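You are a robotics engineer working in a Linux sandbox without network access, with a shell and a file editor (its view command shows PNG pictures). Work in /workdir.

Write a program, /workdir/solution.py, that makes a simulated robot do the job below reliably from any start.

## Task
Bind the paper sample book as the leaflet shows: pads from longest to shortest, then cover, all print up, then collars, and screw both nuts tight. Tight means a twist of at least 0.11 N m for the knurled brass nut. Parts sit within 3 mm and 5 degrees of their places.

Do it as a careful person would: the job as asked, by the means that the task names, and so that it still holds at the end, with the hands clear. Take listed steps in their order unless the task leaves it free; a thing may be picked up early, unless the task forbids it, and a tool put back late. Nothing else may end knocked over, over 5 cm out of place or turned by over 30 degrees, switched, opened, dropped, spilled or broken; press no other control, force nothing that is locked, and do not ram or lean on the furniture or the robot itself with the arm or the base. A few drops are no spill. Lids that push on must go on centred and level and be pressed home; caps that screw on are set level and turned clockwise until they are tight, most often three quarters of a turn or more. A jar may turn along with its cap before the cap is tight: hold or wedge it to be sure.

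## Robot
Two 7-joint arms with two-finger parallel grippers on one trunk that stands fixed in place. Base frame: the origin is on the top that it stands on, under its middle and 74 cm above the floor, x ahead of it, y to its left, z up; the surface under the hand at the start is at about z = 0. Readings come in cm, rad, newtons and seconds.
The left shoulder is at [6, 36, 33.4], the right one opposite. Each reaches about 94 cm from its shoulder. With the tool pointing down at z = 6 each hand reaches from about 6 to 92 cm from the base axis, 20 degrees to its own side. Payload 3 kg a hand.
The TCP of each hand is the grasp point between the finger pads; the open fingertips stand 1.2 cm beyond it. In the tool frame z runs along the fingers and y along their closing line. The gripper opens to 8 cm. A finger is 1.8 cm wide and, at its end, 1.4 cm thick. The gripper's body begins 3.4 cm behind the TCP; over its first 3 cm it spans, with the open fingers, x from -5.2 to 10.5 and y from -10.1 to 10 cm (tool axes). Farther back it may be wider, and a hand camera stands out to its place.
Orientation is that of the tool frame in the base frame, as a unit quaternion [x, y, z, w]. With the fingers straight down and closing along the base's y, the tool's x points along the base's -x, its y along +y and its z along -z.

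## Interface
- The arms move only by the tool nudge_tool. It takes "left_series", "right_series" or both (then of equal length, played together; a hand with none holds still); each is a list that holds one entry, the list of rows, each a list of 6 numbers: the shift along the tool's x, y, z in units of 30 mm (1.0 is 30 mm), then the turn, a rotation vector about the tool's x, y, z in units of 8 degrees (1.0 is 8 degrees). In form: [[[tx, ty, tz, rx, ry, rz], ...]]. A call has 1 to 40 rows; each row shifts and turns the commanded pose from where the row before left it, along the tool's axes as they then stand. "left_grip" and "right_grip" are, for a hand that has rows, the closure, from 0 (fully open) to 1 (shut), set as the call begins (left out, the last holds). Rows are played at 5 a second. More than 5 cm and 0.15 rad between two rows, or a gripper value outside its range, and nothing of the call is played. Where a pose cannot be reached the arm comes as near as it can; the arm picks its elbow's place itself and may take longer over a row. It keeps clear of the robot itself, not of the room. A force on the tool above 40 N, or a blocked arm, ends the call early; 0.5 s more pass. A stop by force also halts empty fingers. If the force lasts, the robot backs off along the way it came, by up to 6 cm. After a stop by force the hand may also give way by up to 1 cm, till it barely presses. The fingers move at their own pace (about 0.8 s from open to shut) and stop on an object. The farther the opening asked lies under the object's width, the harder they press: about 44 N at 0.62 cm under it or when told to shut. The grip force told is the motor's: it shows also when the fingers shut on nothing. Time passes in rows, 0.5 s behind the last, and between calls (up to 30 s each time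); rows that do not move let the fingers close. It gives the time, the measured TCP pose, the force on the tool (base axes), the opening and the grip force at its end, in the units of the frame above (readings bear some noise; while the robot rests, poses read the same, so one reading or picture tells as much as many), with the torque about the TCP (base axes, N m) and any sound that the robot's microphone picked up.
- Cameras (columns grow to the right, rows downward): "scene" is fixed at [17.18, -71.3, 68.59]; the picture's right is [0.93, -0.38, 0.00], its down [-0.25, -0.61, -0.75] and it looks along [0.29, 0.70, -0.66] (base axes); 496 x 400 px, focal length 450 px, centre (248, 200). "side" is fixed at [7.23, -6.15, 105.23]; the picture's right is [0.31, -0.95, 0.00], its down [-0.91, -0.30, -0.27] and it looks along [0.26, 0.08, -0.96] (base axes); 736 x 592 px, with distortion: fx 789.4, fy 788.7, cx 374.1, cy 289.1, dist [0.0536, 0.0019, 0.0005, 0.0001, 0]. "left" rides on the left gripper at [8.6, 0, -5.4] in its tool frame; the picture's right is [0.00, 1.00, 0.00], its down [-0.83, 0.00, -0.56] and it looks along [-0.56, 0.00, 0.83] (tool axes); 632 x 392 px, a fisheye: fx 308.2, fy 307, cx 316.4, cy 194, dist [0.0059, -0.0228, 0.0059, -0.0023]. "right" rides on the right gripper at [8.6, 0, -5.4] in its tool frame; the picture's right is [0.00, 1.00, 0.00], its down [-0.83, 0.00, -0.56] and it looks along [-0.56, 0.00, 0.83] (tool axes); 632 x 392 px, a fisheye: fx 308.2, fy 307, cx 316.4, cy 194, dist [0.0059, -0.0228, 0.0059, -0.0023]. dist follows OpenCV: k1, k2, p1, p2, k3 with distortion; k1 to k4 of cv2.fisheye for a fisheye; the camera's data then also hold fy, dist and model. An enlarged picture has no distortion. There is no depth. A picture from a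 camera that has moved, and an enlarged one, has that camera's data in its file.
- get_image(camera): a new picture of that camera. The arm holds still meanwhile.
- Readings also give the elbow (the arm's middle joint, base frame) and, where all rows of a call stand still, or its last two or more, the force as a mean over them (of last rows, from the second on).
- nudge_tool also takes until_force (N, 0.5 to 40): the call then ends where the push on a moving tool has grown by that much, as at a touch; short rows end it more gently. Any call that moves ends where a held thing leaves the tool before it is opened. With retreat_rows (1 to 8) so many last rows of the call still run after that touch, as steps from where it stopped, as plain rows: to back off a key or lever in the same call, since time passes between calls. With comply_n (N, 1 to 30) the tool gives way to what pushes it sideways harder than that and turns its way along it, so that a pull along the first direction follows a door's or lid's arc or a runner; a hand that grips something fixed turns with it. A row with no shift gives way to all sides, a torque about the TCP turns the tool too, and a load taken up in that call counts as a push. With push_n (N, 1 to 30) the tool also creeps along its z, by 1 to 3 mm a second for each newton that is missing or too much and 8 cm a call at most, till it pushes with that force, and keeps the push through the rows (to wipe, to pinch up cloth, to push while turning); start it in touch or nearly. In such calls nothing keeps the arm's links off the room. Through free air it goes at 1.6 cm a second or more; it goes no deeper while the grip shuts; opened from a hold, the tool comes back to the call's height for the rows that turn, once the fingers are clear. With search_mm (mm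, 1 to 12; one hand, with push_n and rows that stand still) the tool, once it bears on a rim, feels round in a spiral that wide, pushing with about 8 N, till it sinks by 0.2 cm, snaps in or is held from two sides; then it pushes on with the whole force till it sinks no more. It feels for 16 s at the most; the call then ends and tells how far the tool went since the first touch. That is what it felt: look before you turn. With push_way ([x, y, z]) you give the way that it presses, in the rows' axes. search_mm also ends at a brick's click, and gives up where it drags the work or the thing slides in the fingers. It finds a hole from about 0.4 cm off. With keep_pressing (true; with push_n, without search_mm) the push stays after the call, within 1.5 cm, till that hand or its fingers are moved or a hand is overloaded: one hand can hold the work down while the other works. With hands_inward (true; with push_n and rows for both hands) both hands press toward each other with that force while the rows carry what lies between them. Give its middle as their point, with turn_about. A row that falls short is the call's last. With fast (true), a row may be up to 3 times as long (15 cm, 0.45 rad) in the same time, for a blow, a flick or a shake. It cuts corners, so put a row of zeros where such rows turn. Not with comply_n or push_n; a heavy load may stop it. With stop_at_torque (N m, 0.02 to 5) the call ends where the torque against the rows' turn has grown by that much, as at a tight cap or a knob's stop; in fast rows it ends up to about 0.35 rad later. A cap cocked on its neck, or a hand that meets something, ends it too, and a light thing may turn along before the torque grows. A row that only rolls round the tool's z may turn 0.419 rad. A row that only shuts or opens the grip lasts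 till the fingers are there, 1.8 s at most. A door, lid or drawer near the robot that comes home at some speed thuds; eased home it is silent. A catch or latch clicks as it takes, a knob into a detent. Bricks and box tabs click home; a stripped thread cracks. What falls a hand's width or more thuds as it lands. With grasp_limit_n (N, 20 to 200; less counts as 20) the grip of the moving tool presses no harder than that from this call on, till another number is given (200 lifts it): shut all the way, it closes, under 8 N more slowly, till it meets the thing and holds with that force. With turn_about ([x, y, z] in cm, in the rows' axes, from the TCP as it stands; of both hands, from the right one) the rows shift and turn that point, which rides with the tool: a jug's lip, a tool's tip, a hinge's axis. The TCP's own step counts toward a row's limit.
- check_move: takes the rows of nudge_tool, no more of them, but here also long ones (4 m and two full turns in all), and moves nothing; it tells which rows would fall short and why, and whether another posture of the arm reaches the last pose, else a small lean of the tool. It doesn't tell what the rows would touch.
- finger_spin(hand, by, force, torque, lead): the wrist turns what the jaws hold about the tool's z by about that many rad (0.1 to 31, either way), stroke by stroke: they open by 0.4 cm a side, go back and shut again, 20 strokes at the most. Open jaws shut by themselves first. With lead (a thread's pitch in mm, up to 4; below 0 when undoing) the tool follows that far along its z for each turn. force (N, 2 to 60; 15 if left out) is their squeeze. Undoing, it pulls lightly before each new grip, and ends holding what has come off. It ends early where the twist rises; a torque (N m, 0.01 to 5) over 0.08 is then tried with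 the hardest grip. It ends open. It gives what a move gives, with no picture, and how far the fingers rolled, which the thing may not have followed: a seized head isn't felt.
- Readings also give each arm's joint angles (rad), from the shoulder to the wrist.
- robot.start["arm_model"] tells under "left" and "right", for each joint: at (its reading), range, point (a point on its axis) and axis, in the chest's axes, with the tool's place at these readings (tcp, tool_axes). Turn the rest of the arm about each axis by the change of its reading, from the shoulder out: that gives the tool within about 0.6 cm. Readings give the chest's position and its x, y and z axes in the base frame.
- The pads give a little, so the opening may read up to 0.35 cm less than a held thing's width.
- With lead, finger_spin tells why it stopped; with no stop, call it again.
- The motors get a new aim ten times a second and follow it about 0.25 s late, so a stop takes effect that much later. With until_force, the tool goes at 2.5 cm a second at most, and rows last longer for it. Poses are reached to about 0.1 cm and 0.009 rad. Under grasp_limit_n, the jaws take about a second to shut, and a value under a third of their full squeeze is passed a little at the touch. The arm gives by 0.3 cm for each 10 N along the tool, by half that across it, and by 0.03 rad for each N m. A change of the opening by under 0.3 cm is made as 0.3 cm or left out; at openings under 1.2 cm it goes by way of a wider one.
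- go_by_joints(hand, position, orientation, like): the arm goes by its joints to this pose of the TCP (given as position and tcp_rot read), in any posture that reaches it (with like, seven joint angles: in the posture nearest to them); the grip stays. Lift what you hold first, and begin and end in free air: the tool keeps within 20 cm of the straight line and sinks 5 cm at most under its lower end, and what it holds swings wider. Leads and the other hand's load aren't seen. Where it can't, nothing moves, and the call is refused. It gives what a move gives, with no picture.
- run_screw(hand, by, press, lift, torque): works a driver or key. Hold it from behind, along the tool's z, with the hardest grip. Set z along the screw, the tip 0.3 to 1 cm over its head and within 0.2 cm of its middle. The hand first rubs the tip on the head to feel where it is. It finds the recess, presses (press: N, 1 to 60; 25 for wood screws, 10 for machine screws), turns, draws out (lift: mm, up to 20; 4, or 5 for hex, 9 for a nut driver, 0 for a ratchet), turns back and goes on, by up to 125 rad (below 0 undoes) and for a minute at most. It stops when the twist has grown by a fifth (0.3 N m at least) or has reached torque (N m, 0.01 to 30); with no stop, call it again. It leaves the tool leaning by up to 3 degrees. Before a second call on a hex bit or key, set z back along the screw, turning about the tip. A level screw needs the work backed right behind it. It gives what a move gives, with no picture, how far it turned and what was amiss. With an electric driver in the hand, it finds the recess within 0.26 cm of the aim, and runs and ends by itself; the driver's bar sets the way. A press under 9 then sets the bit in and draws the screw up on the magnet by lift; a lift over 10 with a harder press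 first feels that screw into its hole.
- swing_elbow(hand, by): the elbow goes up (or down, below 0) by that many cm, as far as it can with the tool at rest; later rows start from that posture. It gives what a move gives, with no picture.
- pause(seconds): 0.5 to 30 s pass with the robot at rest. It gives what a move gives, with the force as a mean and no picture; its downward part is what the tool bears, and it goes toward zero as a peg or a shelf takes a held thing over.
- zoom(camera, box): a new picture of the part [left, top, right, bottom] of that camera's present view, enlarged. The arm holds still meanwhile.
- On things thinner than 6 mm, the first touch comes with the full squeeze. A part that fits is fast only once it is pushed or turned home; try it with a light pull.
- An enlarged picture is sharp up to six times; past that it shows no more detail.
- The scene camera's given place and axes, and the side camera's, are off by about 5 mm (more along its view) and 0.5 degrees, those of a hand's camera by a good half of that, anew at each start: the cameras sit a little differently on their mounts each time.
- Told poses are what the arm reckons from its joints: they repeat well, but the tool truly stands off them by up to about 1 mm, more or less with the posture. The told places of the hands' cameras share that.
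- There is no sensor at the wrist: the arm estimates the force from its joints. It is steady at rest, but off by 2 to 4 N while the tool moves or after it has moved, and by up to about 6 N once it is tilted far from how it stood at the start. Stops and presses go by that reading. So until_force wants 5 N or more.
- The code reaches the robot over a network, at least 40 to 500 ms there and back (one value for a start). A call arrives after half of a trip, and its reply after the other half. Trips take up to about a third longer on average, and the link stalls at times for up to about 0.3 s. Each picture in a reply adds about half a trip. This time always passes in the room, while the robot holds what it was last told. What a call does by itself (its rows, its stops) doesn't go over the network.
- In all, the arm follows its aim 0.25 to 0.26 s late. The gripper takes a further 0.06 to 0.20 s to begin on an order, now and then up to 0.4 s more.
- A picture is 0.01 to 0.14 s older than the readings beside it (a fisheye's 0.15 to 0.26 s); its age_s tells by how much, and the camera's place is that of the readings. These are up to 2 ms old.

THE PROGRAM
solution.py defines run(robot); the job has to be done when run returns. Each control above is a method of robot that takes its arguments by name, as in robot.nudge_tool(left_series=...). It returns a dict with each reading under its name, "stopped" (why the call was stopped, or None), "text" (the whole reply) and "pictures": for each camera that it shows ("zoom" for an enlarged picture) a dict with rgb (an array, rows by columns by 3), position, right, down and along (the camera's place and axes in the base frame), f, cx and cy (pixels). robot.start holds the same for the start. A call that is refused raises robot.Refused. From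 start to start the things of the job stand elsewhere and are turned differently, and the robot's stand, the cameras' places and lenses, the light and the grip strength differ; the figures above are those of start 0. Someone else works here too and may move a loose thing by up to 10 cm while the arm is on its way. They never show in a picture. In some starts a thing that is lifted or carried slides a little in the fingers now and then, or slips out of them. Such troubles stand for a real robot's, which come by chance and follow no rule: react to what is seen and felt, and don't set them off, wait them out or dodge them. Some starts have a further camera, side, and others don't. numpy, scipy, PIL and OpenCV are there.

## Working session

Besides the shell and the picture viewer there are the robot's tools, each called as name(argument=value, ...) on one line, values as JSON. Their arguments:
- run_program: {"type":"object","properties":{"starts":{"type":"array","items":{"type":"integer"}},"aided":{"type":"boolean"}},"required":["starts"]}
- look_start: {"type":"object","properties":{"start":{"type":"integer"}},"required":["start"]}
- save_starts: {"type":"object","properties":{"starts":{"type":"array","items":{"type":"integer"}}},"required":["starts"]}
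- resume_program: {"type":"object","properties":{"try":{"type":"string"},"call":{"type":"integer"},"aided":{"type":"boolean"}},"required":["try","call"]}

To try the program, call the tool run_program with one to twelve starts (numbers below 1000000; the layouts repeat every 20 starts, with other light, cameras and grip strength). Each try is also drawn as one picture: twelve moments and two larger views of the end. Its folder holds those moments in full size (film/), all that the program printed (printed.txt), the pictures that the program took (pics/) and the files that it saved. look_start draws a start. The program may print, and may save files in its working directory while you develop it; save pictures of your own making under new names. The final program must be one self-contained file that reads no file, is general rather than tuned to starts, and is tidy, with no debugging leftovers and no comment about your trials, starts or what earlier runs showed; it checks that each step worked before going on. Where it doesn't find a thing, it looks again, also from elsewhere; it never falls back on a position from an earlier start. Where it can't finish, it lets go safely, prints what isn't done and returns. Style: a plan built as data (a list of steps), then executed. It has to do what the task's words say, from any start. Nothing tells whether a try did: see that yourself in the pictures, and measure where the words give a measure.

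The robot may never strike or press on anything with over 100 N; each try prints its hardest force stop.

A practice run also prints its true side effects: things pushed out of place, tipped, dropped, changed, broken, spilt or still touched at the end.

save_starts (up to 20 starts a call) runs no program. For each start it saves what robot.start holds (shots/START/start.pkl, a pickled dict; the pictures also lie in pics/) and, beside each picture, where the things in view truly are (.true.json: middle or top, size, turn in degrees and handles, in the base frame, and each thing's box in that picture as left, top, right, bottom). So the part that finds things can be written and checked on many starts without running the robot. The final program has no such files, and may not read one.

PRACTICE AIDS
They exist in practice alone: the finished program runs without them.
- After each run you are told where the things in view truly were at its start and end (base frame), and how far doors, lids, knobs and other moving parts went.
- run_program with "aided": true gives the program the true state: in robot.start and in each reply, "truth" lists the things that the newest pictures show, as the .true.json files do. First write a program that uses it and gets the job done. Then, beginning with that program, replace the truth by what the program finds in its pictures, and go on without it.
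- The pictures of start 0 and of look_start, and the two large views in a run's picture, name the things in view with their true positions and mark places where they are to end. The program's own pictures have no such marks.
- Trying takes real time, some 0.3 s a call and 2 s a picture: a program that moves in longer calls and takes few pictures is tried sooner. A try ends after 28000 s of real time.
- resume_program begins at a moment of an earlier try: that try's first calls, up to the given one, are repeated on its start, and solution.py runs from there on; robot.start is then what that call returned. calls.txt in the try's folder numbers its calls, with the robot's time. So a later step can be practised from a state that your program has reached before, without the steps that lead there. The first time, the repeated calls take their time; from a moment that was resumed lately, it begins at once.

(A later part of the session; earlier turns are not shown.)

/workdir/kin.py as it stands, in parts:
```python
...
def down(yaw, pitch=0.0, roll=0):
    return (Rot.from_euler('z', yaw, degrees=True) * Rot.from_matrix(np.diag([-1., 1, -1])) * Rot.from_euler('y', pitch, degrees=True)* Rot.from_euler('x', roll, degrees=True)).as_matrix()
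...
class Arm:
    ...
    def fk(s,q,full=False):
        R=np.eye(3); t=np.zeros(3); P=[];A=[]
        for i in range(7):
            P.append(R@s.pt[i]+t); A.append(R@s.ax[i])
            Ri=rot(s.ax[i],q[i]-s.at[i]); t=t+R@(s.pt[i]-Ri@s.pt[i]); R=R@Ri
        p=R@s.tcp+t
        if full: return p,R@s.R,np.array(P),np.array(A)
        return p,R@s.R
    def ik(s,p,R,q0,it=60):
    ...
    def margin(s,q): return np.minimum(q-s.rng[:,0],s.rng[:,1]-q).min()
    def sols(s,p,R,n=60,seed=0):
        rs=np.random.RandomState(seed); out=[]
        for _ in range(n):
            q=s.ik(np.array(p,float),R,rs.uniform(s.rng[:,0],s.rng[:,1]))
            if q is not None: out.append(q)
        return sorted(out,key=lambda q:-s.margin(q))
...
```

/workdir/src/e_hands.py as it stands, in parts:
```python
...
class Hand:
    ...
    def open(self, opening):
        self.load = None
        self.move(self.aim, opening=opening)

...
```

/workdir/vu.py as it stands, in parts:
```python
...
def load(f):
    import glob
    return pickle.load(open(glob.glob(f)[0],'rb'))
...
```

```bash
cd /workdir; grep -n "STEP 16" -A400 runs/058_start246/log.txt | grep "depth_of_press\|DEPTH\|SETBACK\|pressed_stroke\|feel<clamp\|travel<hover_over_nut<reach" | cut -c1-200 | sed 's/(the readings.*//; s/STOP stopped in/STOP/; s/(left hand): the force on the tool//' | sed -n 14,80p; echo; for s in 233 234 237 239 231; do echo $s; grep "travel<hover_over_nut<reach" runs/058_start$s/log.txt | tail -5 | sed 's/.*r[0-9]* \[/[/' | cut -c1-130; done; python3 - <<'EOF'
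import pickle,glob
s=pickle.load(open(sorted(glob.glob('shots/*/start.pkl'))[0],'rb'))
print(s['arm_model']['left'])
EOF
```

```text
762-  #787 l feel<clamp_book_and_reach<tighten_nut t1274.8 r2569 [27.85 15.40 6.97] y49 p-1 o2.27/0 F[-3 2 13] M[0.09 0.22 -0.13] STOP row 2  passed its li
763-  #788 l screw<depth_of_press<tighten_nut t1276.0 r2577 [27.86 15.39 6.97] y49 p-1 o2.27/0 F[-4 3 14] M[0.02 0.24 -0.09] STOP row 2  passed its limit a
764-!! SETBACK the left hand did not get through: stopped in row 2  passed its limit at 43 N 
783-  #816 l travel<hover_over_nut<reach_for_nut t1321.2 r2637 [27.92 15.45 11.54] y49 p-0 o2.30/0 F[0 -0 1] M[0.02 0.25 -0.02]    [0.08 -0.29 0.87 3.01 0.60 0.39 1.22]
787-  #820 l feel<clamp_book_and_reach<tighten_nut t1329.0 r2693 [27.87 15.45 6.98] y50 p-0 o2.27/0 F[-2 3 11] M[-0.04 0.24 -0.09] STOP row 12  changed by 
788-  #821 l feel<clamp_book_and_reach<tighten_nut t1330.2 r2704 [27.87 15.43 6.97] y50 p-0 o2.27/0 F[-3 4 15] M[0.01 0.18 -0.10] STOP row 2  changed by as
789-  #822 l screw<depth_of_press<tighten_nut t1331.7 r2715 [27.88 15.42 6.96] y50 p-0 o2.25/0 F[-6 7 25] M[-0.04 0.18 -0.05]    
790-  #823 l screw<depth_of_press<tighten_nut t1332.7 r2725 [27.88 15.42 6.96] y50 p-0 o2.25/0 F[-6 7 25] M[-0.05 0.16 -0.04]    
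791-  DEPTH 0.11 for 24 N
794-  #825 l screw<pressed_stroke<tighten_nut t1335.1 r2747 [27.85 15.40 6.99] y50 p-0 o1.79/33 F[1 -1 1] M[-0.04 0.24 0.01] STOP row 4  passed its limit a
795-!! SETBACK the left hand did not get through: stopped in row 4  passed its limit at 52 N 
815-  #854 l travel<hover_over_nut<reach_for_nut t1381.3 r2833 [27.86 15.44 11.58] y50 p-0 o2.30/0 F[2 -0 2] M[0.14 0.20 0.02]    [0.09 -0.28 0.84 3.01 0.59 0.39 1.23]
819-  #858 l feel<clamp_book_and_reach<tighten_nut t1388.8 r2892 [27.92 15.37 7.01] y50 p0 o2.30/0 F[1 -0 4] M[-0.01 0.25 -0.02] STOP row 12  changed by as
820-  #859 l feel<clamp_book_and_reach<tighten_nut t1390.2 r2905 [27.96 15.31 6.98] y50 p-0 o2.28/0 F[-3 -0 9] M[-0.05 0.10 -0.03] STOP row 3  changed by a
821-  #860 l screw<depth_of_press<tighten_nut t1391.6 r2917 [27.96 15.30 6.96] y50 p-0 o2.28/0 F[-7 6 25] M[-0.03 0.10 -0.05]    
822-  #861 l screw<depth_of_press<tighten_nut t1392.6 r2925 [27.97 15.30 6.96] y50 p-0 o2.28/0 F[-7 6 25] M[-0.05 0.11 0.00]    
823-  DEPTH 0.13 for 20 N
826-  #863 l screw<pressed_stroke<tighten_nut t1395.0 r2948 [27.98 15.36 6.98] y50 p-0 o1.79/33 F[-7 4 19] M[-0.20 0.19 -0.04] STOP row 3  passed its limit
827-!! SETBACK the left hand did not get through: stopped in row 3  passed its limit at 45 N 
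847-  #892 l travel<hover_over_nut<reach_for_nut t1440.9 r3034 [27.98 15.46 11.62] y50 p0 o2.30/0 F[0 -0 1] M[0.04 0.11 0.05]    [0.02 -0.31 0.94 3.00 0.67 0.41 1.17]
851-  #896 l feel<clamp_book_and_reach<tighten_nut t1448.4 r3095 [27.98 15.38 7.00] y49 p0 o2.28/0 F[-1 0 5] M[-0.04 0.19 -0.06] STOP row 12  passed its li
852-  #897 l feel<clamp_book_and_reach<tighten_nut t1449.7 r3106 [27.96 15.32 6.97] y49 p-0 o2.28/0 F[-4 2 13] M[-0.02 0.25 -0.10] STOP row 2  changed by a
853-  #898 l screw<depth_of_press<tighten_nut t1451.2 r3117 [27.96 15.32 6.97] y49 p-0 o2.28/0 F[-4 2 14] M[-0.02 0.26 -0.11]    
854-  #899 l screw<depth_of_press<tighten_nut t1452.6 r3131 [27.97 15.31 6.96] y49 p-0 o2.28/0 F[-7 7 28] M[0.10 0.22 -0.08]    
855-  #900 l screw<depth_of_press<tighten_nut t1453.6 r3139 [27.98 15.32 6.98] y49 p-0 o2.30/0 F[-4 -1 11] M[0.05 0.25 -0.06]    
856-  DEPTH 0.09 for 17 N
859-  #902 l screw<pressed_stroke<tighten_nut t1456.1 r3159 [27.94 15.34 6.98] y49 p-0 o1.79/33 F[0 -0 2] M[-0.06 0.35 -0.02] STOP row 4  passed its limit 
860-!! SETBACK the left hand did not get through: stopped in row 4  passed its limit at 48 N 
880-  #931 l travel<hover_over_nut<reach_for_nut t1502.7 r3252 [27.97 15.41 11.64] y50 p-0 o2.30/0 F[1 -0 0] M[0.07 0.23 0.02]    [-0.02 -0.32 0.98 3.00 0.69 0.41 1.17]
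884-  #935 l feel<clamp_book_and_reach<tighten_nut t1510.4 r3317 [27.98 15.36 6.98] y50 p-0 o2.25/0 F[-0 2 4] M[0.07 0.30 0.07] STOP row 12  passed its lim
885-  #936 l feel<clamp_book_and_reach<tighten_nut t1511.6 r3327 [27.99 15.32 6.98] y50 p-0 o2.28/0 F[-3 3 12] M[0.05 0.28 0.07] STOP row 2  passed its lim
886-  #937 l screw<depth_of_press<tighten_nut t1513.0 r3336 [27.99 15.32 6.98] y50 p-0 o2.28/0 F[-3 3 12] M[0.02 0.29 0.05]    
887-  #938 l screw<depth_of_press<tighten_nut t1514.3 r3344 [27.99 15.32 6.97] y50 p-0 o2.30/0 F[-4 5 15] M[0.02 0.31 0.04] STOP row 3  passed its limit at
888-!! SETBACK the left hand did not get through: stopped in row 3  passed its limit at 44 N 
907-  #966 l travel<hover_over_nut<reach_for_nut t1559.7 r3425 [27.96 15.32 11.56] y50 p-0 o2.30/0 F[1 -0 1] M[0.09 0.18 -0.02]    [0.10 -0.28 0.84 3.00 0.58 0.38 1.24]
911-  #970 l feel<clamp_book_and_reach<tighten_nut t1567.2 r3475 [27.97 15.28 6.99] y50 p-0 o2.30/0 F[-2 1 9] M[-0.02 0.20 -0.09] STOP row 12  passed its l
912-  #971 l feel<clamp_book_and_reach<tighten_nut t1568.4 r3484 [27.98 15.27 6.98] y50 p-0 o2.30/0 F[-2 2 9] M[-0.03 0.12 -0.09] STOP row 2  changed by as
913-  #972 l screw<depth_of_press<tighten_nut t1569.9 r3493 [27.98 15.27 6.98] y50 p-0 o2.30/0 F[-2 2 9] M[-0.03 0.13 -0.10]    
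914-  #973 l screw<depth_of_press<tighten_nut t1571.3 r3503 [27.98 15.26 6.97] y50 p-0 o2.28/0 F[-7 6 24] M[0.02 0.12 -0.09]    
915-  #974 l screw<depth_of_press<tighten_nut t1572.3 r3510 [27.99 15.26 6.98] y50 p-0 o2.28/0 F[-3 2 9] M[-0.08 0.11 -0.11]    
916-  DEPTH 0.12 for 15 N
919-  #976 l screw<pressed_stroke<tighten_nut t1574.7 r3527 [27.95 15.29 6.99] y50 p-0 o1.79/33 F[1 -1 1] M[-0.08 0.26 0.10] STOP row 4  passed its limit a
920-!! SETBACK the left hand did not get through: stopped in row 4  passed its limit at 48 N 

233
[28.01 10.88 11.66] y47 p-0 o2.35/0 F[1 1 0] M[-0.01 0.09 0.10]    [0.57 -0.14 0.32 2.93 0.13 0.34 1.59]
[27.83 10.81 11.53] y48 p0 o2.28/0 F[-1 1 0] M[-0.19 -0.01 0.09]    [0.26 -0.16 0.68 2.93 0.30 0.34 1.49]
[31.34 10.86 11.63] y49 p0 o2.28/0 F[-2 1 -1] M[-0.27 -0.25 0.10]    [0.06 -0.10 0.77 2.86 0.20 0.36 1.50]
[27.51 10.94 11.69] y50 p0 o2.35/0 F[1 -1 -1] M[0.21 0.14 0.00]    [0.14 -0.19 0.83 2.93 0.40 0.37 1.46]
[31.29 10.89 11.67] y49 p-0 o2.24/0 F[-1 -2 -1] M[0.09 0.05 0.03]    [0.01 -0.11 0.83 2.86 0.21 0.36 1.49]
234
[27.97 10.83 11.65] y48 p-0 o2.30/0 F[3 -0 -1] M[0.03 0.47 -0.06]    [0.39 -0.15 0.52 2.93 0.21 0.35 1.54]
[31.59 10.66 11.71] y48 p0 o2.30/0 F[1 0 1] M[-0.03 0.14 -0.08]    [0.25 -0.08 0.56 2.85 0.13 0.36 1.53]
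[31.39 10.63 11.59] y47 p0 o2.34/0 F[3 0 1] M[0.05 0.27 0.04]    [0.18 -0.08 0.64 2.86 0.15 0.35 1.50]
[27.90 10.93 11.70] y47 p-0 o2.24/0 F[3 -0 1] M[0.13 0.12 -0.10]    [0.18 -0.18 0.77 2.92 0.35 0.36 1.43]
[31.56 10.73 11.70] y47 p-0 o2.27/0 F[1 -1 0] M[0.29 0.16 -0.09]    [-0.08 -0.11 0.92 2.85 0.23 0.38 1.44]
237
[27.54 10.85 11.63] y49 p-0 o2.30/0 F[-0 -0 1] M[0.04 -0.12 -0.01]    [0.58 -0.14 0.32 2.94 0.12 0.34 1.63]
[27.42 10.85 11.69] y50 p-0 o2.27/0 F[-0 -0 2] M[0.10 0.02 0.09]    [0.18 -0.19 0.79 2.93 0.38 0.37 1.48]
[31.10 10.95 11.67] y51 p-0 o2.30/0 F[-1 1 1] M[-0.29 -0.25 -0.04]    [0.09 -0.11 0.75 2.87 0.20 0.36 1.53]
[27.18 10.77 11.68] y52 p0 o2.30/0 F[1 -2 1] M[0.28 -0.12 0.05]    [0.21 -0.18 0.76 2.93 0.37 0.37 1.52]
[31.01 10.83 11.67] y50 p0 o2.25/0 F[-3 -1 -0] M[-0.01 -0.35 0.05]    [0.08 -0.11 0.76 2.86 0.23 0.36 1.50]
239
[31.34 5.81 11.62] y50 p0 o2.27/0 F[0 -1 0] M[0.09 -0.03 0.07]    [0.50 0.01 0.37 2.75 -0.01 0.38 1.75]
[27.77 5.81 11.63] y51 p0 o2.34/0 F[-1 -0 -0] M[-0.09 -0.32 0.10]    [0.58 -0.04 0.38 2.82 0.06 0.36 1.80]
[31.27 5.85 11.69] y50 p-0 o2.30/0 F[0 -0 1] M[-0.11 -0.17 0.02]    [0.62 0.01 0.26 2.75 -0.02 0.38 1.77]
[27.37 5.75 11.73] y52 p0 o2.27/0 F[1 0 -1] M[0.06 0.19 0.04]    [0.67 -0.05 0.30 2.82 0.04 0.37 1.83]
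[31.23 5.90 11.65] y50 p0 o2.30/0 F[-0 1 -0] M[-0.18 -0.32 0.19]    [0.58 0.01 0.29 2.75 -0.00 0.38 1.75]
231
[31.40 5.49 11.65] y45 p-0 o2.35/0 F[3 -1 -0] M[0.16 0.29 0.02]    [0.43 0.02 0.44 2.73 -0.03 0.39 1.69]
[27.93 5.86 11.69] y45 p-0 o2.31/0 F[2 -2 -1] M[0.33 0.27 0.11]    [0.50 -0.04 0.46 2.81 0.05 0.37 1.70]
[31.36 5.73 11.59] y49 p0 o2.24/0 F[0 -2 -1] M[0.10 -0.03 -0.02]    [0.50 0.02 0.37 2.74 -0.01 0.39 1.74]
[27.57 5.77 11.64] y50 p0 o2.24/0 F[3 -1 -1] M[0.21 0.17 0.18]    [0.56 -0.04 0.41 2.81 0.05 0.37 1.79]
[31.25 5.74 11.64] y49 p-0 o2.24/0 F[1 1 0] M[0.02 0.18 0.02]    [0.60 0.01 0.27 2.75 -0.01 0.38 1.75]
{'at': [0.18064, -0.21764, 0.09931, 2.43526, 0.02374, 0.91822, 0.25744], 'range': [[-2.86234, 2.86234], [-1.72788, 1.72788], [-2.86234, 2.86234], [0.10472, 3.03687], [-2.86234, 2.86234], [-0.57596, 3.12414], [-3.64774, 2.07694]], 'point': [[6.0, 36.0, 0.0], [6.0, 36.0, 0.0], [-0.71, 37.23, 30.86], [7.03, 34.98, 32.63], [41.36, 25.57, 16.04], [41.36, 25.57, 16.04], [49.91, 23.29, 5.39]], 'axis': [[0.0, 0.0, -1.0], [0.1796, 0.9837, 0.0], [0.2124, -0.0388, -0.9764], [0.2739, 0.9615, 0.0214], [-0.7704, 0.2061, 0.6033], [0.2602, 0.9655, 0.0025], [-0.0054, -0.0012, 1.0]], 'slides': [False, False, False, False, False, False, False], 'tcp': [49.97, 23.3, -4.61], 'tool_axes': [[-1.0, 0.0058, -0.0054], [0.0058, 1.0, 0.0012], [0.0054, 0.0012, -1.0]]}
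```

```bash
cd /workdir; ls; ls exp; nproc; free -g; grep -n "STEP 14" -A60 runs/058_start246/log.txt | grep -v "fit[0-9]" | cut -c1-170 | head -60
```

```text
books.py
build.py
dev.py
ed.py
exp
fd.py
final_v1.py
head0.py
head1.py
kin.py
lastviews.py
lg.py
lg.sh
ls.sh
mont.py
mounts.pkl
o.png
o2.png
p58.py
p58b.py
pics
pk.py
runs
shots
sm.py
solution.py
src
src_bak036
src_bak038
src_bak041
src_bak046
src_bak048
src_bak054
src_bak055
src_bak057
st.py
start0
strip.py
t1.py
t10.py
t11.py
t2.py
t20.py
t21.py
t22.py
t23.py
t24.py
t25.py
t26.py
t27.py
t28.py
t3.py
t30.py
t31.py
t32.py
t33.py
t34.py
t35.py
t36.py
t4.py
t40.py
t41.py
t42.py
t5.py
t50.py
t51.py
t52.py
t53.py
t54.py
t55.py
t56.py
t57.py
t58.py
t59.py
t6.py
t60.py
t61.py
t62.py
t63.py
t64.py
t65.py
t66.py
t67.py
t7.py
t70.py
t71.py
t8.py
t80.py
t81.py
t9.py
t90.py
t91.py
t92.py
t93.py
t94.py
t95.py
t96.py
v
vu.py
astride.py
awk.py
drop.py
e1.py
e2.py
e3.py
e4.py
e5.py
e6.py
e7.py
flip.py
stage.py
stuck.py
2
               total        used        free      shared  buff/cache   available
Mem:               3           0           2           0           0           3
Swap:              0           0           0
574:== STEP 14 run the first nut down calls 580 clock 878 real 1189
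575-  #582 l travel<return_to<survey t881.3 r1190 [24.09 -0.09 29.93] y0 p0 o2.60/0 F[0 0 1] M[0.04 0.19 -0.05]    [0.35 -0.53 0.72 2.56 0.39 1.04 0.80]
576-  #583 l open<survey<steady_book t882.6 r1191 [24.10 -0.08 29.91] y1 p0 o1.51/0 F[0 0 1] M[0.08 0.20 -0.06]    
578-  survey145 5.3s m[29.5 7.2]90 p[36.8 -22.5]1 p[35.7 34.5]1 c[43.9 7.2]90 l[59.8 6.3]-89 book [29.62 15.76 7.45] 89.1
579-  #588 l travel<stand_over<steady_book t887.3 r1196 [31.64 15.71 11.44] y-1 p-0 o1.51/0 F[1 -0 0] M[0.06 0.18 -0.07]    [0.14 -0.17 0.62 2.95 0.28 0.34 0.47]
580-  #589 r go_by_joints<steady_book<run_nut_down t890.7 r1198 [36.03 -5.81 21.94] y89 p-25 o7.99/0 F[1 -0 1] M[0.04 -0.03 0.07]    [-0.44 -0.65 1.18 2.69 1.34 0.93 -1.7
581-  #591 r travel<steady_book<run_nut_down t893.1 r1200 [29.24 -1.87 7.06] y89 p-25 o7.99/0 F[1 -0 0] M[0.09 0.00 0.04]    [-0.81 -0.62 1.94 2.65 1.92 0.72 -2.07]
583-  #593 r settle<steady_book<run_nut_down t895.1 r1202 [29.43 -1.83 4.57] y89 p-25 o7.99/0 F[-0 0 0] M[0.02 -0.08 0.13]    
584-  #594 r feel<steady_book<run_nut_down t900.1 r1204 [29.46 -1.81 2.10] y89 p-25 o7.99/0 F[-0 0 2] M[-0.02 -0.15 -0.05]    
585-  #596 l travel<hover_over_nut<gap_under_nut t903.1 r1206 [27.94 15.79 11.60] y-50 p0 o2.31/0 F[1 -1 0] M[0.11 0.07 0.02]    [0.39 -0.24 0.45 3.04 0.31 0.34 -0.34]
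587-  #600 l travel<hover_over_nut<gap_under_nut t908.8 r1211 [27.89 15.73 11.67] y49 p-0 o2.31/0 F[0 0 1] M[-0.01 0.17 -0.06]    [0.10 -0.29 0.83 3.01 0.60 0.39 1.21]
590-  GAP 0 0.45 []
591-  #604 l travel<hover_over_nut<reach_for_nut t911.4 r1214 [27.90 15.83 11.65] y49 p-0 o2.31/0 F[0 0 0] M[0.01 0.15 -0.10]    [0.10 -0.30 0.83 3.02 0.60 0.39 1.21]
593-  #606 l settle<reach_for_nut<run_nut_down t913.2 r1216 [27.84 15.77 10.30] y50 p-0 o2.31/0 F[1 -0 0] M[0.01 0.15 0.05]    
594-  #607 l feel<reach_for_nut<run_nut_down t915.8 r1218 [27.91 15.77 8.17] y50 p-0 o2.31/0 F[1 0 0] M[-0.06 0.06 0.04]    
595-  #608 l screw<roll<run_nut_down t918.0 r1231 [27.86 15.83 8.12] y-51 p0 o1.75/20 F[-0 -1 1] M[0.04 -0.09 0.04]    
596-  #609 l screw<roll<run_nut_down t920.2 r1237 [27.85 15.75 8.13] y50 p-0 o2.25/0 F[1 -1 1] M[0.04 0.25 -0.04]    
597-  #610 l screw<roll<run_nut_down t922.5 r1250 [27.89 15.84 8.10] y-51 p0 o1.75/19 F[2 1 1] M[0.01 0.10 0.03]    
598-  #611 l screw<roll<run_nut_down t924.7 r1256 [27.92 15.82 8.08] y50 p-0 o2.25/0 F[0 1 -1] M[-0.04 0.11 -0.02]    
599-  #612 l screw<roll<run_nut_down t926.9 r1269 [27.88 15.80 8.08] y-50 p0 o1.69/18 F[0 -1 1] M[-0.04 0.10 -0.07]    
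600-  #613 l screw<roll<run_nut_down t929.2 r1274 [27.88 15.75 8.15] y50 p-0 o2.30/0 F[0 -0 -0] M[0.04 -0.01 -0.07]    
601-  #614 l screw<roll<run_nut_down t931.7 r1286 [27.90 15.77 8.11] y-51 p0 o1.69/19 F[0 -0 0] M[0.00 0.15 0.02]    
602-  #615 l screw<roll<run_nut_down t934.0 r1290 [27.83 15.79 8.11] y50 p-0 o2.30/0 F[0 0 1] M[0.00 0.15 -0.14]    
603-  #616 l screw<roll<run_nut_down t936.4 r1302 [27.85 15.79 8.11] y-51 p-0 o1.74/19 F[-1 -0 0] M[0.15 0.15 0.01]    
604-  #617 l screw<roll<run_nut_down t938.6 r1307 [27.91 15.81 8.09] y50 p-0 o2.32/0 F[0 0 1] M[-0.05 0.15 -0.06]    
605-  #618 l screw<roll<run_nut_down t941.1 r1318 [27.87 15.78 8.05] y-50 p0 o1.75/19 F[1 1 -0] M[-0.14 0.18 -0.09]    
606-  #619 l screw<roll<run_nut_down t943.3 r1324 [27.95 15.83 8.19] y50 p-0 o2.25/0 F[0 1 1] M[-0.15 0.15 -0.07]    
607-  #620 l screw<roll<run_nut_down t945.7 r1335 [27.90 15.78 8.11] y-51 p0 o1.69/18 F[-0 0 1] M[0.00 0.07 0.01]    
608-  #621 l screw<roll<run_nut_down t948.0 r1339 [27.85 15.83 8.10] y50 p-0 o2.30/0 F[0 0 0] M[-0.08 0.10 -0.10]    
609-  #622 l screw<roll<run_nut_down t951.2 r1355 [27.93 15.84 8.10] y-50 p0 o1.72/19 F[0 0 1] M[-0.05 0.03 -0.02]    
610-  #623 l screw<roll<run_nut_down t954.2 r1360 [27.93 15.80 8.15] y50 p-0 o2.32/0 F[0 -0 1] M[-0.01 0.12 -0.04]    
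611-  #624 l screw<roll<run_nut_down t956.6 r1373 [27.92 15.82 8.11] y-50 p0 o1.75/19 F[-0 2 5] M[-0.15 0.24 -0.01]    
612-  #625 l screw<roll<run_nut_down t959.3 r1381 [27.83 15.83 8.10] y50 p-0 o2.25/0 F[0 0 1] M[-0.11 0.04 0.01]    
613-  #626 l screw<roll<run_nut_down t962.7 r1400 [27.82 15.79 8.08] y-50 p0 o1.74/20 F[1 -1 1] M[-0.01 0.27 0.00]    
614-  #627 l screw<roll<run_nut_down t965.7 r1406 [27.87 15.80 8.13] y50 p-0 o2.34/0 F[1 -0 -0] M[0.00 0.15 -0.05]    
615-  #628 l screw<roll<run_nut_down t968.1 r1419 [27.86 15.80 8.10] y-50 p0 o1.69/19 F[-1 -0 6] M[0.06 0.22 -0.04]    
616-  #629 l screw<roll<run_nut_down t970.6 r1425 [27.87 15.81 8.13] y50 p-0 o2.30/0 F[1 1 1] M[-0.21 0.26 -0.08]    
617-  #630 l screw<roll<run_nut_down t973.0 r1438 [27.86 15.79 8.10] y-51 p0 o1.71/19 F[-2 -0 3] M[0.01 0.17 -0.14]    
618-  #631 l screw<roll<run_nut_down t975.3 r1443 [27.88 15.81 8.17] y50 p0 o2.31/0 F[0 -0 0] M[-0.09 0.16 -0.08]    
619-  #632 l screw<roll<run_nut_down t977.8 r1455 [27.88 15.79 8.13] y-50 p0 o1.75/19 F[2 0 0] M[0.10 0.13 -0.03]    
620-  #633 l screw<roll<run_nut_down t980.4 r1462 [27.93 15.80 8.10] y50 p-0 o2.25/0 F[0 1 1] M[-0.15 0.08 -0.05]    
621-  #634 l screw<roll<run_nut_down t983.0 r1475 [27.85 15.80 8.09] y-50 p0 o1.75/19 F[-0 0 -1] M[-0.11 0.08 0.00]    
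622-  #635 l screw<roll<run_nut_down t985.3 r1480 [27.84 15.84 8.15] y50 p-0 o2.25/0 F[1 0 -1] M[0.02 0.28 -0.04]    
623-  #636 l screw<roll<run_nut_down t987.7 r1494 [27.87 15.79 8.12] y-50 p0 o1.69/18 F[-2 0 4] M[-0.05 0.16 -0.08]    
624-  #637 l screw<roll<run_nut_down t990.0 r1500 [27.90 15.81 8.16] y50 p-0 o2.30/0 F[1 -0 1] M[-0.03 0.12 -0.13]    
625-  #638 l screw<roll<run_nut_down t992.4 r1512 [27.90 15.78 8.12] y-50 p0 o1.71/19 F[-1 0 2] M[0.00 0.20 -0.09]    
626-  #639 l screw<roll<run_nut_down t994.7 r1517 [27.85 15.83 8.10] y50 p-0 o2.31/0 F[1 0 0] M[-0.09 0.24 -0.08]    
627-  #640 l screw<roll<run_nut_down t997.2 r1529 [27.89 15.80 8.12] y-50 p0 o1.75/19 F[1 0 0] M[-0.03 0.03 -0.09]    
628-  #641 l screw<roll<run_nut_down t999.5 r1533 [27.93 15.78 8.15] y50 p-0 o2.25/0 F[0 -0 1] M[0.00 0.12 -0.04]    
629-  #642 l screw<roll<run_nut_down t1002.0 r1544 [27.90 15.79 8.11] y-50 p0 o1.75/18 F[1 -0 1] M[0.00 0.23 -0.08]    
630-  #643 l screw<roll<run_nut_down t1004.2 r1549 [27.84 15.83 8.09] y50 p-0 o2.25/0 F[2 -1 -0] M[-0.03 0.31 -0.13]    
631-  #644 l screw<roll<run_nut_down t1006.6 r1561 [27.85 15.81 8.07] y-50 p0 o1.69/19 F[2 -1 0] M[0.08 0.07 -0.04]    
632-  #645 l screw<roll<run_nut_down t1008.9 r1566 [27.87 15.79 8.17] y50 p-0 o2.30/0 F[0 -0 -0] M[-0.03 0.17 -0.05]    
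633-  #646 l screw<roll<run_nut_down t1011.3 r1579 [27.86 15.77 8.12] y-50 p0 o1.68/18 F[1 -0 1] M[0.11 0.22 -0.01]    
634-  #647 l screw<roll<run_nut_down t1013.5 r1585 [27.92 15.80 8.10] y50 p-0 o2.28/0 F[2 0 1] M[-0.08 0.32 -0.07]    
```

```bash
cd /workdir; cat kin.py | head -70
```

```text
import numpy as np, pickle
from scipy.spatial.transform import Rotation as Rot
from scipy.optimize import least_squares
S=pickle.load(open('shots/0/start.pkl','rb'))
def down(yaw, pitch=0.0, roll=0):
    return (Rot.from_euler('z', yaw, degrees=True) * Rot.from_matrix(np.diag([-1., 1, -1])) * Rot.from_euler('y', pitch, degrees=True)* Rot.from_euler('x', roll, degrees=True)).as_matrix()
def rot(a,t):
    K=np.array([[0,-a[2],a[1]],[a[2],0,-a[0]],[-a[1],a[0],0]])
    return np.eye(3)+np.sin(t)*K+(1-np.cos(t))*K@K
class Arm:
    def __init__(s,h):
        m=S['arm_model'][h]; s.at=np.array(m['at']); s.rng=np.array(m['range']); s.pt=np.array(m['point'])+[0,0,33.4]
        s.ax=np.array(m['axis']); s.ax/=np.linalg.norm(s.ax,axis=1)[:,None]; s.tcp=np.array(m['tcp'])+[0,0,33.4]
        s.R=Rot.from_matrix(np.array(m['tool_axes']).T).as_matrix()
    def fk(s,q,full=False):
        R=np.eye(3); t=np.zeros(3); P=[];A=[]
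        for i in range(7):
            P.append(R@s.pt[i]+t); A.append(R@s.ax[i])
            Ri=rot(s.ax[i],q[i]-s.at[i]); t=t+R@(s.pt[i]-Ri@s.pt[i]); R=R@Ri
        p=R@s.tcp+t
        if full: return p,R@s.R,np.array(P),np.array(A)
        return p,R@s.R
    def ik(s,p,R,q0,it=60):
        q=np.array(q0,float)
        for _ in range(it):
            pp,RR,P,A=s.fk(q,True)
            e=np.r_[(p-pp)/30,Rot.from_matrix(R@RR.T).as_rotvec()]
            if np.linalg.norm(e)<1e-4: return q
            J=np.vstack([np.cross(A,pp-P).T/30,A.T])
            dq=J.T@np.linalg.solve(J@J.T+1e-3*np.eye(6),e)
            dq*=min(1,0.5/np.abs(dq).max())
            q=np.clip(q+dq,s.rng[:,0],s.rng[:,1])
        return None
    def margin(s,q): return np.minimum(q-s.rng[:,0],s.rng[:,1]-q).min()
    def sols(s,p,R,n=60,seed=0):
        rs=np.random.RandomState(seed); out=[]
        for _ in range(n):
            q=s.ik(np.array(p,float),R,rs.uniform(s.rng[:,0],s.rng[:,1]))
            if q is not None: out.append(q)
        return sorted(out,key=lambda q:-s.margin(q))
if __name__=='__main__':
    np.set_printoptions(precision=2,suppress=True,linewidth=200)
    L,Rr=Arm('left'),Arm('right')
    print(L.fk([2.063, 0.059, -1.119, 2.784, 0.157, 0.339, -0.773]))
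    for nm,A,yaw,pts in [('left',L,-90,[(23.6,30.5),(23.6,25.5),(32.2,33),(32.2,28),(29.5,5),(29.5,10)]),('right',Rr,90,[(23.6,-26.5),(23.6,-31.5),(32.2,-29),(32.2,-34),(29.5,5),(29.5,0)])]:
        for x,y in pts:
            for z in (2.8,11):
                so=A.sols([x,y,z],down(yaw))
                print(nm,x,y,z,len(so))
                for q in so[:2]: print('     ',q,round(A.margin(q),2),A.fk(q,True)[2][3],A.fk(q,True)[2][4])
```

```bash
cd /workdir; cat > t97.py <<'EOF'
from kin import *
np.set_printoptions(precision=2,suppress=True,linewidth=200)
L=Arm('left')
def info(q):
    p,R,P,A=L.fk(q,True); J=np.vstack([np.cross(A,p-P).T/100,A.T])
    out=[]
    for k in ([1]*7,[1,1,1,1,.4,.4,.3],[1,1,1,1,.15,.15,.1]):
        C=J@np.diag(1/(1000*np.array(k)))@J.T
        out+=[1/C[2,2]/100,np.linalg.inv(C[:3,:3])[2,2]/100,np.linalg.inv(C)[2,2]/100]
    return np.array(out),P[3]
for nm,p,q0 in [('c-3 n2',(31.3,5.8,7),[.5,.01,.37,2.75,0,.38,1.75]),('c-3 n1',(27.7,5.8,7),[.58,-.04,.38,2.82,.06,.36,1.8]),('c2 n2',(31.3,10.8,7),[.06,-.1,.77,2.86,.2,.36,1.5]),('c2 n1',(27.9,10.8,7),[.57,-.14,.32,2.93,.13,.34,1.59]),('c2 n1b',(27.9,10.8,7),[.14,-.19,.83,2.93,.4,.37,1.46]),('c7 n1',(27.9,15.4,7),[.39,-.23,.44,3.03,.3,.34,1.34]),('c7 n1b',(27.9,15.4,7),[0,-.32,.97,3,.69,.41,1.16])]:
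    q=L.ik(np.array(p),down(50),q0); print(nm,q,*info(q))
for p in ((27.9,15.4,7),(27.9,10.8,7),(31.3,5.8,7)):
  so=L.sols(p,down(50),n=150); seen=set()
  for q in sorted(so,key=lambda q:q[4]):
    key=(round(q[4]*4),q[1]>0)
    if key in seen or L.margin(q)<0.05: continue
    seen.add(key); print(p[1],q,*info(q))
EOF
python3 t97.py
```

```text
c-3 n2 [ 0.52  0.19  0.31  2.73 -0.23  0.24  1.91] [ 47.59 178.18 715.86  45.1  173.35 407.2   39.38 165.48 261.81] [16.58 27.16 63.01]
c-3 n1 [ 0.58  0.15  0.31  2.8  -0.21  0.21  1.97] [  52.86  203.76 1058.03   49.81  199.52  569.95   42.92  192.37  346.17] [14.92 27.08 63.53]
c2 n2 [ 0.11  0.14  0.57  2.83 -0.38  0.21  1.93] [  70.27  304.95 3554.08   64.97  302.6  1812.08   53.72  297.73  964.42] [16.73 30.28 63.72]
c2 n1 [ 0.54  0.07  0.28  2.91 -0.13  0.16  1.82] [  62.26  253.49 1847.53   58.06  250.22  907.8    48.91  244.39  515.44] [13.64 28.78 64.32]
c2 n1b [ 0.13  0.1   0.63  2.9  -0.34  0.17  1.97] [  82.35  395.87 7849.59   75.17  393.55 3783.39   60.51  387.7  1886.03] [14.92 29.92 64.23]
c7 n1 [ 0.28  0.01  0.46  3.01 -0.06  0.12  1.67] [  80.21  378.56 9465.31   73.37  376.49 3930.38   59.33  372.08 1848.17] [12.56 30.33 64.89]
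c7 n1b [-0.35  0.03  1.04  3.01 -0.23  0.12  1.78] [   141.11   1488.58 120969.28    121.25   1441.01  56144.21     87.17   1355.3   26080.57] [13.32 31.12 64.86]
15.4 [-0.94 -0.12  1.91  2.97  0.71  0.17  1.14] [  201.68  5546.56 42077.54   163.39  4273.95 37298.27   106.99  3102.15 30842.13] [ 8.51 26.2  64.45]
15.4 [ 2.3   0.21 -1.28  2.94  0.97  0.25  0.96] [  220.99  5323.38 13890.32   175.84  4144.33 12049.28   112.18  3091.49 10192.49] [ 5.87 24.06 63.8 ]
15.4 [-0.68 -0.47  1.79  2.89  1.29  0.48  0.75] [ 205.17 1950.57 2684.    165.67 1886.58 2232.89  107.94 1798.62 2005.35] [-1.27 19.76 60.79]
15.4 [ 2.5   0.57 -1.37  2.88  1.36  0.57  0.71] [ 189.75 1356.91 1791.01  155.47 1330.78 1469.78  103.52 1276.86 1327.61] [-3.87 18.5  59.15]
15.4 [ 2.56  0.79 -1.39  2.87  1.48  0.77  0.68] [156.66 692.78 894.16 132.53 671.57 710.89  92.82 624.27 638.08] [-9.2  16.36 54.62]
15.4 [-0.52 -1.03  1.75  2.87  1.58  1.01  0.67] [128.49 390.   511.46 111.79 371.66 392.58  82.14 340.04 345.34] [-14.09  15.03  48.35]
15.4 [ 2.67  1.26 -1.38  2.87  1.67  1.22  0.68] [110.17 256.68 356.    97.66 243.67 263.8   74.25 224.99 226.19] [-17.44  14.79  41.63]
15.4 [-0.47 -1.27  1.76  2.87  1.67  1.23  0.68] [109.51 252.78 351.78  97.15 239.98 260.31  73.96 221.73 222.96] [-17.54  14.8   41.35]
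15.4 [-0.06  0.48  1.02  2.59  2.15 -0.49 -0.43] [ 131.61  228.31 1068.18  114.15  163.68  634.35   83.42  111.47  372.93] [24.79 30.03 59.44]
15.4 [ 0.24  0.37  0.66  2.52  2.53 -0.39 -0.82] [105.58 176.48 874.82  94.04 126.22 508.32  72.15  84.95 281.31] [21.69 26.9  60.56]
15.4 [ 0.39  0.34  0.47  2.49  2.71 -0.37 -1.02] [ 96.69 156.65 582.4   86.93 111.45 344.89  67.9   74.5  200.99] [20.74 25.84 60.72]
10.8 [ 0.17  0.09  0.6   2.91 -0.31  0.17  1.95] [  79.22  371.21 7108.4    72.55  368.95 3388.08   58.8   363.51 1686.16] [14.76 29.77 64.24]
10.8 [ 0.79  0.07  0.06  2.91 -0.03  0.16  1.75] [ 58.4  230.18 411.45  54.69 226.46 288.79  46.49 220.08 237.92] [13.02 28.24 64.34]
10.8 [ 1.28  0.08 -0.38  2.91  0.18  0.16  1.6 ] [  65.64  274.89 3047.88   60.99  271.97 1439.46   50.96  266.5   757.39] [11.79 27.17 64.31]
10.8 [-1.8  -0.08  2.72  2.91  0.21  0.16  1.58] [  67.95  290.14 3829.93   62.98  287.42 1795.15   52.35  282.13  921.7 ] [11.61 27.02 64.3 ]
10.8 [-1.33 -0.12  2.32  2.89  0.5   0.19  1.37] [  105.73   617.48 10944.58    94.17   610.38  5860.28    72.23   594.4   3087.03] [ 9.58 25.36 64.07]
10.8 [-1.02 -0.21  2.09  2.86  0.81  0.25  1.15] [ 153.79 1347.8  7797.66  130.48 1283.59 5202.28   91.82 1187.13 3377.64] [ 6.54 23.17 63.43]
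10.8 [-0.87 -0.31  1.98  2.83  1.01  0.33  1.02] [ 174.33 1704.92 4394.66  144.97 1617.26 3237.72   98.76 1500.83 2433.66] [ 3.61 21.4  62.52]
10.8 [ 2.28  0.32 -1.17  2.83  1.02  0.34  1.01] [ 175.16 1710.51 4212.26  145.54 1624.62 3121.97   99.03 1511.05 2369.07] [ 3.38 21.26 62.43]
10.8 [ 2.36  0.4  -1.22  2.81  1.14  0.42  0.93] [ 175.79 1533.38 2691.77  145.97 1486.79 2085.57   99.23 1424.62 1711.23] [ 0.83 19.94 61.37]
10.8 [-0.67 -0.59  1.84  2.79  1.31  0.59  0.84] [ 155.64  912.72 1261.29  131.8   899.46 1006.96   92.46  867.57  886.59] [-4.32 17.67 58.39]
10.8 [ 2.56  0.85 -1.35  2.78  1.46  0.83  0.78] [123.35 459.85 600.7  107.88 443.71 471.54  80.02 410.44 419.18] [-10.46  15.61  52.9 ]
10.8 [-0.53 -1.05  1.77  2.77  1.55  1.01  0.77] [105.17 302.08 396.64  93.72 287.3  303.56  71.95 262.21 266.21] [-14.22  14.79  47.83]
10.8 [-0.48 -1.28  1.76  2.78  1.64  1.23  0.78] [ 90.36 200.88 277.56  81.78 189.88 204.87  64.7  174.22 175.09] [-17.53  14.64  40.94]
10.8 [ 2.72  1.54 -1.38  2.78  1.74  1.47  0.8 ] [ 80.49 142.21 229.    73.6  135.26 162.48  59.47 126.59 134.78] [-19.45  15.54  32.77]
10.8 [ 0.28  0.46  0.74  2.42  2.43 -0.47 -0.65] [ 89.36 151.69 585.03  80.95 109.36 347.15  64.19  74.52 202.9 ] [23.2  25.31 59.02]
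10.8 [-2.59 -0.4  -2.74  2.37  2.76 -0.42 -1.  ] [ 76.84 126.59 309.61  70.54  90.64 193.    57.47  61.1  124.79] [20.8  23.2  59.55]
5.8 [ 0.33  0.2   0.46  2.72 -0.36  0.26  2.01] [  53.51  207.24 1241.47   50.38  203.29  679.42   43.34  196.73  402.02] [17.67 28.13 62.87]
5.8 [-2.77 -0.2  -2.71  2.72 -0.33  0.25  1.99] [  51.91  199.23 1119.8    48.96  195.05  614.19   42.29  188.14  367.41] [17.4  27.9  62.91]
5.8 [ 0.7   0.18  0.14  2.73 -0.11  0.24  1.82] [ 44.44 163.41 339.72  42.26 158.08 223.97  37.19 149.47 172.33] [15.58 26.29 63.08]
5.8 [ 1.18  0.18 -0.26  2.73  0.2   0.24  1.61] [ 46.43 172.7  586.67  44.06 167.69 343.35  38.58 159.56 230.24] [13.16 24.28 63.04]
5.8 [-1.8  -0.19  2.75  2.72  0.31  0.25  1.53] [  50.59  192.71 1009.45   47.78  188.34  556.23   41.4   181.16  337.2 ] [12.21 23.53 62.94]
5.8 [-1.59 -0.22  2.57  2.71  0.46  0.27  1.42] [  59.52  238.69 1587.23   55.67  235.57  876.73   47.2   230.24  512.72] [10.77 22.44 62.73]
5.8 [ 1.72  0.26 -0.72  2.7   0.6   0.3   1.31] [  71.24  305.7  1891.16   65.8   303.95 1091.86   54.27  300.69  656.95] [ 9.23 21.32 62.4 ]
5.8 [-1.34 -0.28  2.35  2.69  0.68  0.32  1.26] [  77.98  347.85 1910.93   71.51  346.74 1137.44   58.1   344.52  704.63] [ 8.34 20.71 62.17]
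5.8 [ 2.03  0.38 -0.97  2.66  0.9   0.4   1.11] [  98.99  493.91 1559.47   88.78  493.91 1036.63   69.01  493.9   729.24] [ 5.07 18.65 61.06]
5.8 [-0.99 -0.47  2.07  2.64  1.04  0.48  1.01] [ 107.11  540.49 1160.83   95.25  539.5   830.7    72.86  536.8   642.38] [ 2.28 17.09 59.77]
5.8 [-0.9  -0.57  1.99  2.63  1.15  0.57  0.95] [106.7  504.47 852.65  94.93 500.42 640.6   72.66 489.98 528.78] [-0.45 15.72 58.17]
5.8 [ 2.28  0.63 -1.19  2.62  1.2   0.62  0.92] [104.08 464.9  722.61  92.85 458.74 552.13  71.44 443.74 466.88] [-1.92 15.03 57.16]
5.8 [ 2.4   0.87 -1.29  2.6   1.38  0.85  0.84] [ 87.05 292.79 391.47  79.06 281.37 304.01  62.98 259.6  267.06] [-7.5  12.78 51.98]
5.8 [-0.72 -0.94  1.84  2.6   1.42  0.91  0.83] [ 82.18 254.53 335.7   75.02 242.91 259.4   60.39 222.16 227.85] [-8.94 12.31 50.2 ]
5.8 [-0.6  -1.46  1.74  2.6   1.66  1.38  0.82] [ 61.85 116.3  169.21  57.7  109.05 121.61  48.64  99.77 101.83] [-15.46  11.48  35.59]
5.8 [ 2.56  1.58 -1.41  2.6   1.72  1.5   0.83] [ 59.98 101.84 161.36  56.07  95.84 114.07  47.48  88.5   94.36] [-16.01  11.93  31.73]
```

```bash
cd /workdir; grep -n "PAD_BOARD\|COVER_BOARD\|MAT_TOP\|BOARD_TOP" src/c_things.py; sed -n 1,60p src/a_geometry.py; grep "KNURL\|TWIST\|STEP 1[6-9]\|DEPTH" runs/058_start234/log.txt | tr '\n' ' ' | sed 's/\[\] \[\]//g; s/== STEP/\n/g' | cut -c1-600; echo; grep "KNURL\|TWIST\|STEP 1[6-9]\|DEPTH" runs/058_start239/log.txt | tr '\n' ' ' | sed 's/\[\] \[\]//g; s/== STEP/\n/g' | cut -c1-900; grep -h "== END" runs/058_*/log.txt
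```

```text
14:BOARD_TOP = 0.8
16:MAT_TOP = 0.3
33:PAD_BOARD = Slab(33, 22, BOARD_TOP, ribs=[(0, y, 16.5, 0.4, RAIL_TOP - BOARD_TOP) for y in (-3.2, 3.2)])
34:COVER_RAILS = [(COVER_SLOT + x, 0, 0.4, 3.5, RAIL_TOP - BOARD_TOP) for x in (-1.6, 1.6)]
35:COVER_BOARD = Slab(27, 7.5, BOARD_TOP, ribs=COVER_RAILS + [(x, 0, 0.2, 0.2, 0.5) for x in (-11.0, -7.2, -3.4, 0.4)])
"""Bind the paper sample book: stack pads and cover on the posts, add the collars, screw the nuts tight.

All lengths are in cm. Everything is located with the hand cameras, by fitting edge models of
the known parts to the pictures. The left hand assembles; the right hand steadies the book and
fetches what the left cannot reach.
"""
import itertools
from collections import namedtuple
from functools import cached_property

import cv2
import numpy as np
from scipy.optimize import least_squares
from scipy.spatial.transform import Rotation

X, Y, Z = np.eye(3)


# ---------------------------------------------------------------------------------- geometry

def turn(axis, degrees):
    return Rotation.from_rotvec(np.radians(degrees) * np.asarray(axis, float)).as_matrix()


def rotvec(R):
    return Rotation.from_matrix(R).as_rotvec()


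def unit(v):
    return v / np.maximum(np.linalg.norm(v, axis=-1, keepdims=True), 1e-9)


def angle_between(a, b):
    return np.degrees(np.arccos(np.clip(unit(a) @ unit(b), -1, 1)))


def heading(v):
    return np.degrees(np.arctan2(v[1], v[0]))


def wrap(degrees, middle=0.0):
    return (degrees - middle + 180) % 360 - 180 + middle


def aligning(a, b):
    """The smallest rotation that turns direction a into direction b."""
    return turn(unit(np.cross(a, b) + 1e-7 * Y), angle_between(a, b))


def pointing_down(yaw, pitch=0.0):
    """Tool axes. At yaw 0 the camera is toward -x; pitch leans the wrist away from the camera."""
    return turn(Z, yaw) @ np.diag([-1.0, 1.0, -1.0]) @ turn(Y, pitch)


def box_corners(half):
    return np.array(list(itertools.product((-1, 1), repeat=3))) * half


class Pose:
    def __init__(self, p=(0, 0, 0), R=np.eye(3)):

 16 tighten the first nut calls 815 clock 1146 real 1962   DEPTH 0.67 for 28 N   KNURL 0 7.47    TWIST -0.05   KNURL 0 3.08    TWIST 0.03   KNURL 0 -6.15    TWIST -0.04   KNURL 0 5.00    TWIST 0.01   KNURL 0 -3.80    DEPTH 0.48 for 24 N   KNURL 0 -6.30    TWIST 0.23   KNURL 0 6.74    TWIST 0.29   KNURL 0 -6.22    TWIST 0.22   KNURL 0 -6.16    TWIST 0.30   KNURL 0 -7.18  
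 17 tighten the second nut calls 906 clock 1280 real 2696   DEPTH 0.58 for 24 N   KNURL 1 -7.15    TWIST 0.07   KNURL 1 2.83    TWIST 0.05   KNURL 1 6.18    TWIST 0.04   KNURL 1 1.20    TWIST 0.11   KNURL 1 5.68    TWIST 0.28   KNURL 1 -1.12    DEPTH 0.41 for 20 N   KNURL 1 2.03    TWIST 0.28   KNURL 1 -2.62    TWIST 0.17   KNURL 1 -2.74    TWIST 0.23   KNURL 1 -2.49  
 18 retighten the first nut calls 1003 clock 1417 real 3512   DEPTH 0.30 for 20 N   KNURL 0 -6.80    TWIST 0.26   KNURL 0 5.15    TWIST 0.24   KNURL 0 5.58    TWIST 0.27   KNURL 0 5.71  
 19 retighten the second nut calls 1032 clock 1457 real 3794   DEPTH 0.41 for 20 N   KNURL 1 -1.59    TWIST 0.29   KNURL 1 -2.57    TWIST 0.28   KNURL 1 -2.53  


 16 tighten the first nut calls 887 clock 1364 real 1979   DEPTH 0.66 for 28 N   KNURL 0 -2.27    TWIST 0.05   KNURL 0 -6.75    TWIST -0.04   KNURL 0 -1.96    TWIST -0.19   KNURL 0 -6.08    TWIST -0.01   KNURL 0 -0.91    TWIST 0.42   KNURL 0 -5.84    TWIST 0.10   KNURL 0 -0.54    TWIST 0.13   KNURL 0 -5.13    TWIST 0.25   KNURL 0 -0.52    TWIST 0.41   KNURL 0 -0.13    TWIST 0.24   KNURL 0 -0.38  
 17 tighten the second nut calls 946 clock 1466 real 2723   DEPTH 0.73 for 28 N   KNURL 1 -4.00    TWIST -0.07   KNURL 1 6.11    TWIST 0.01   KNURL 1 -2.57    TWIST -0.08   KNURL 1 -6.03    TWIST 0.14   KNURL 1 -0.69    TWIST -0.02   KNURL 1 -4.49    TWIST 0.08   KNURL 1 1.07    TWIST -0.20   KNURL 1 -2.52    TWIST 0.04   KNURL 1 5.78    TWIST 0.12   KNURL 1 2.40    TWIST -0.08   KNURL 1 -2.94    TWIST -0.21   KNURL 1 -3.78    TWIST -0.03   KNURL 1 2.00    TWIST 0.09   KNURL 1 -0.76    TWIST 0.01   KNURL 1 6.44    TWIST 0.17   KNURL 1 5.96    TWIST 0.03   KNURL 1 5.62  
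 18 retighten the first nut calls 1027 clock 1618 real 3781   DEPTH 0.67 for 28 N   KNURL 0 4.46    TWIST 0.07   KNURL 0 -1.87    TWIST 0.35   KNURL 0 -2.34    TWIST 0.26   KNURL 0 -2.12  
 19 retighten the second nut calls 1056 clock 1664 real 4075   DEPTH 0.66 for 28 N   KNURL 1 5.31    TWIST 0.15   KNURL 1 4.25    TWIST 0.20   KNURL 1 4.04  
== END real 3633 rss 199 MB
== END real 3914 rss 194 MB
== END real 4097 rss 194 MB
== END real 3668 rss 195 MB
== END real 4323 rss 204 MB
== END real 3574 rss 199 MB
```

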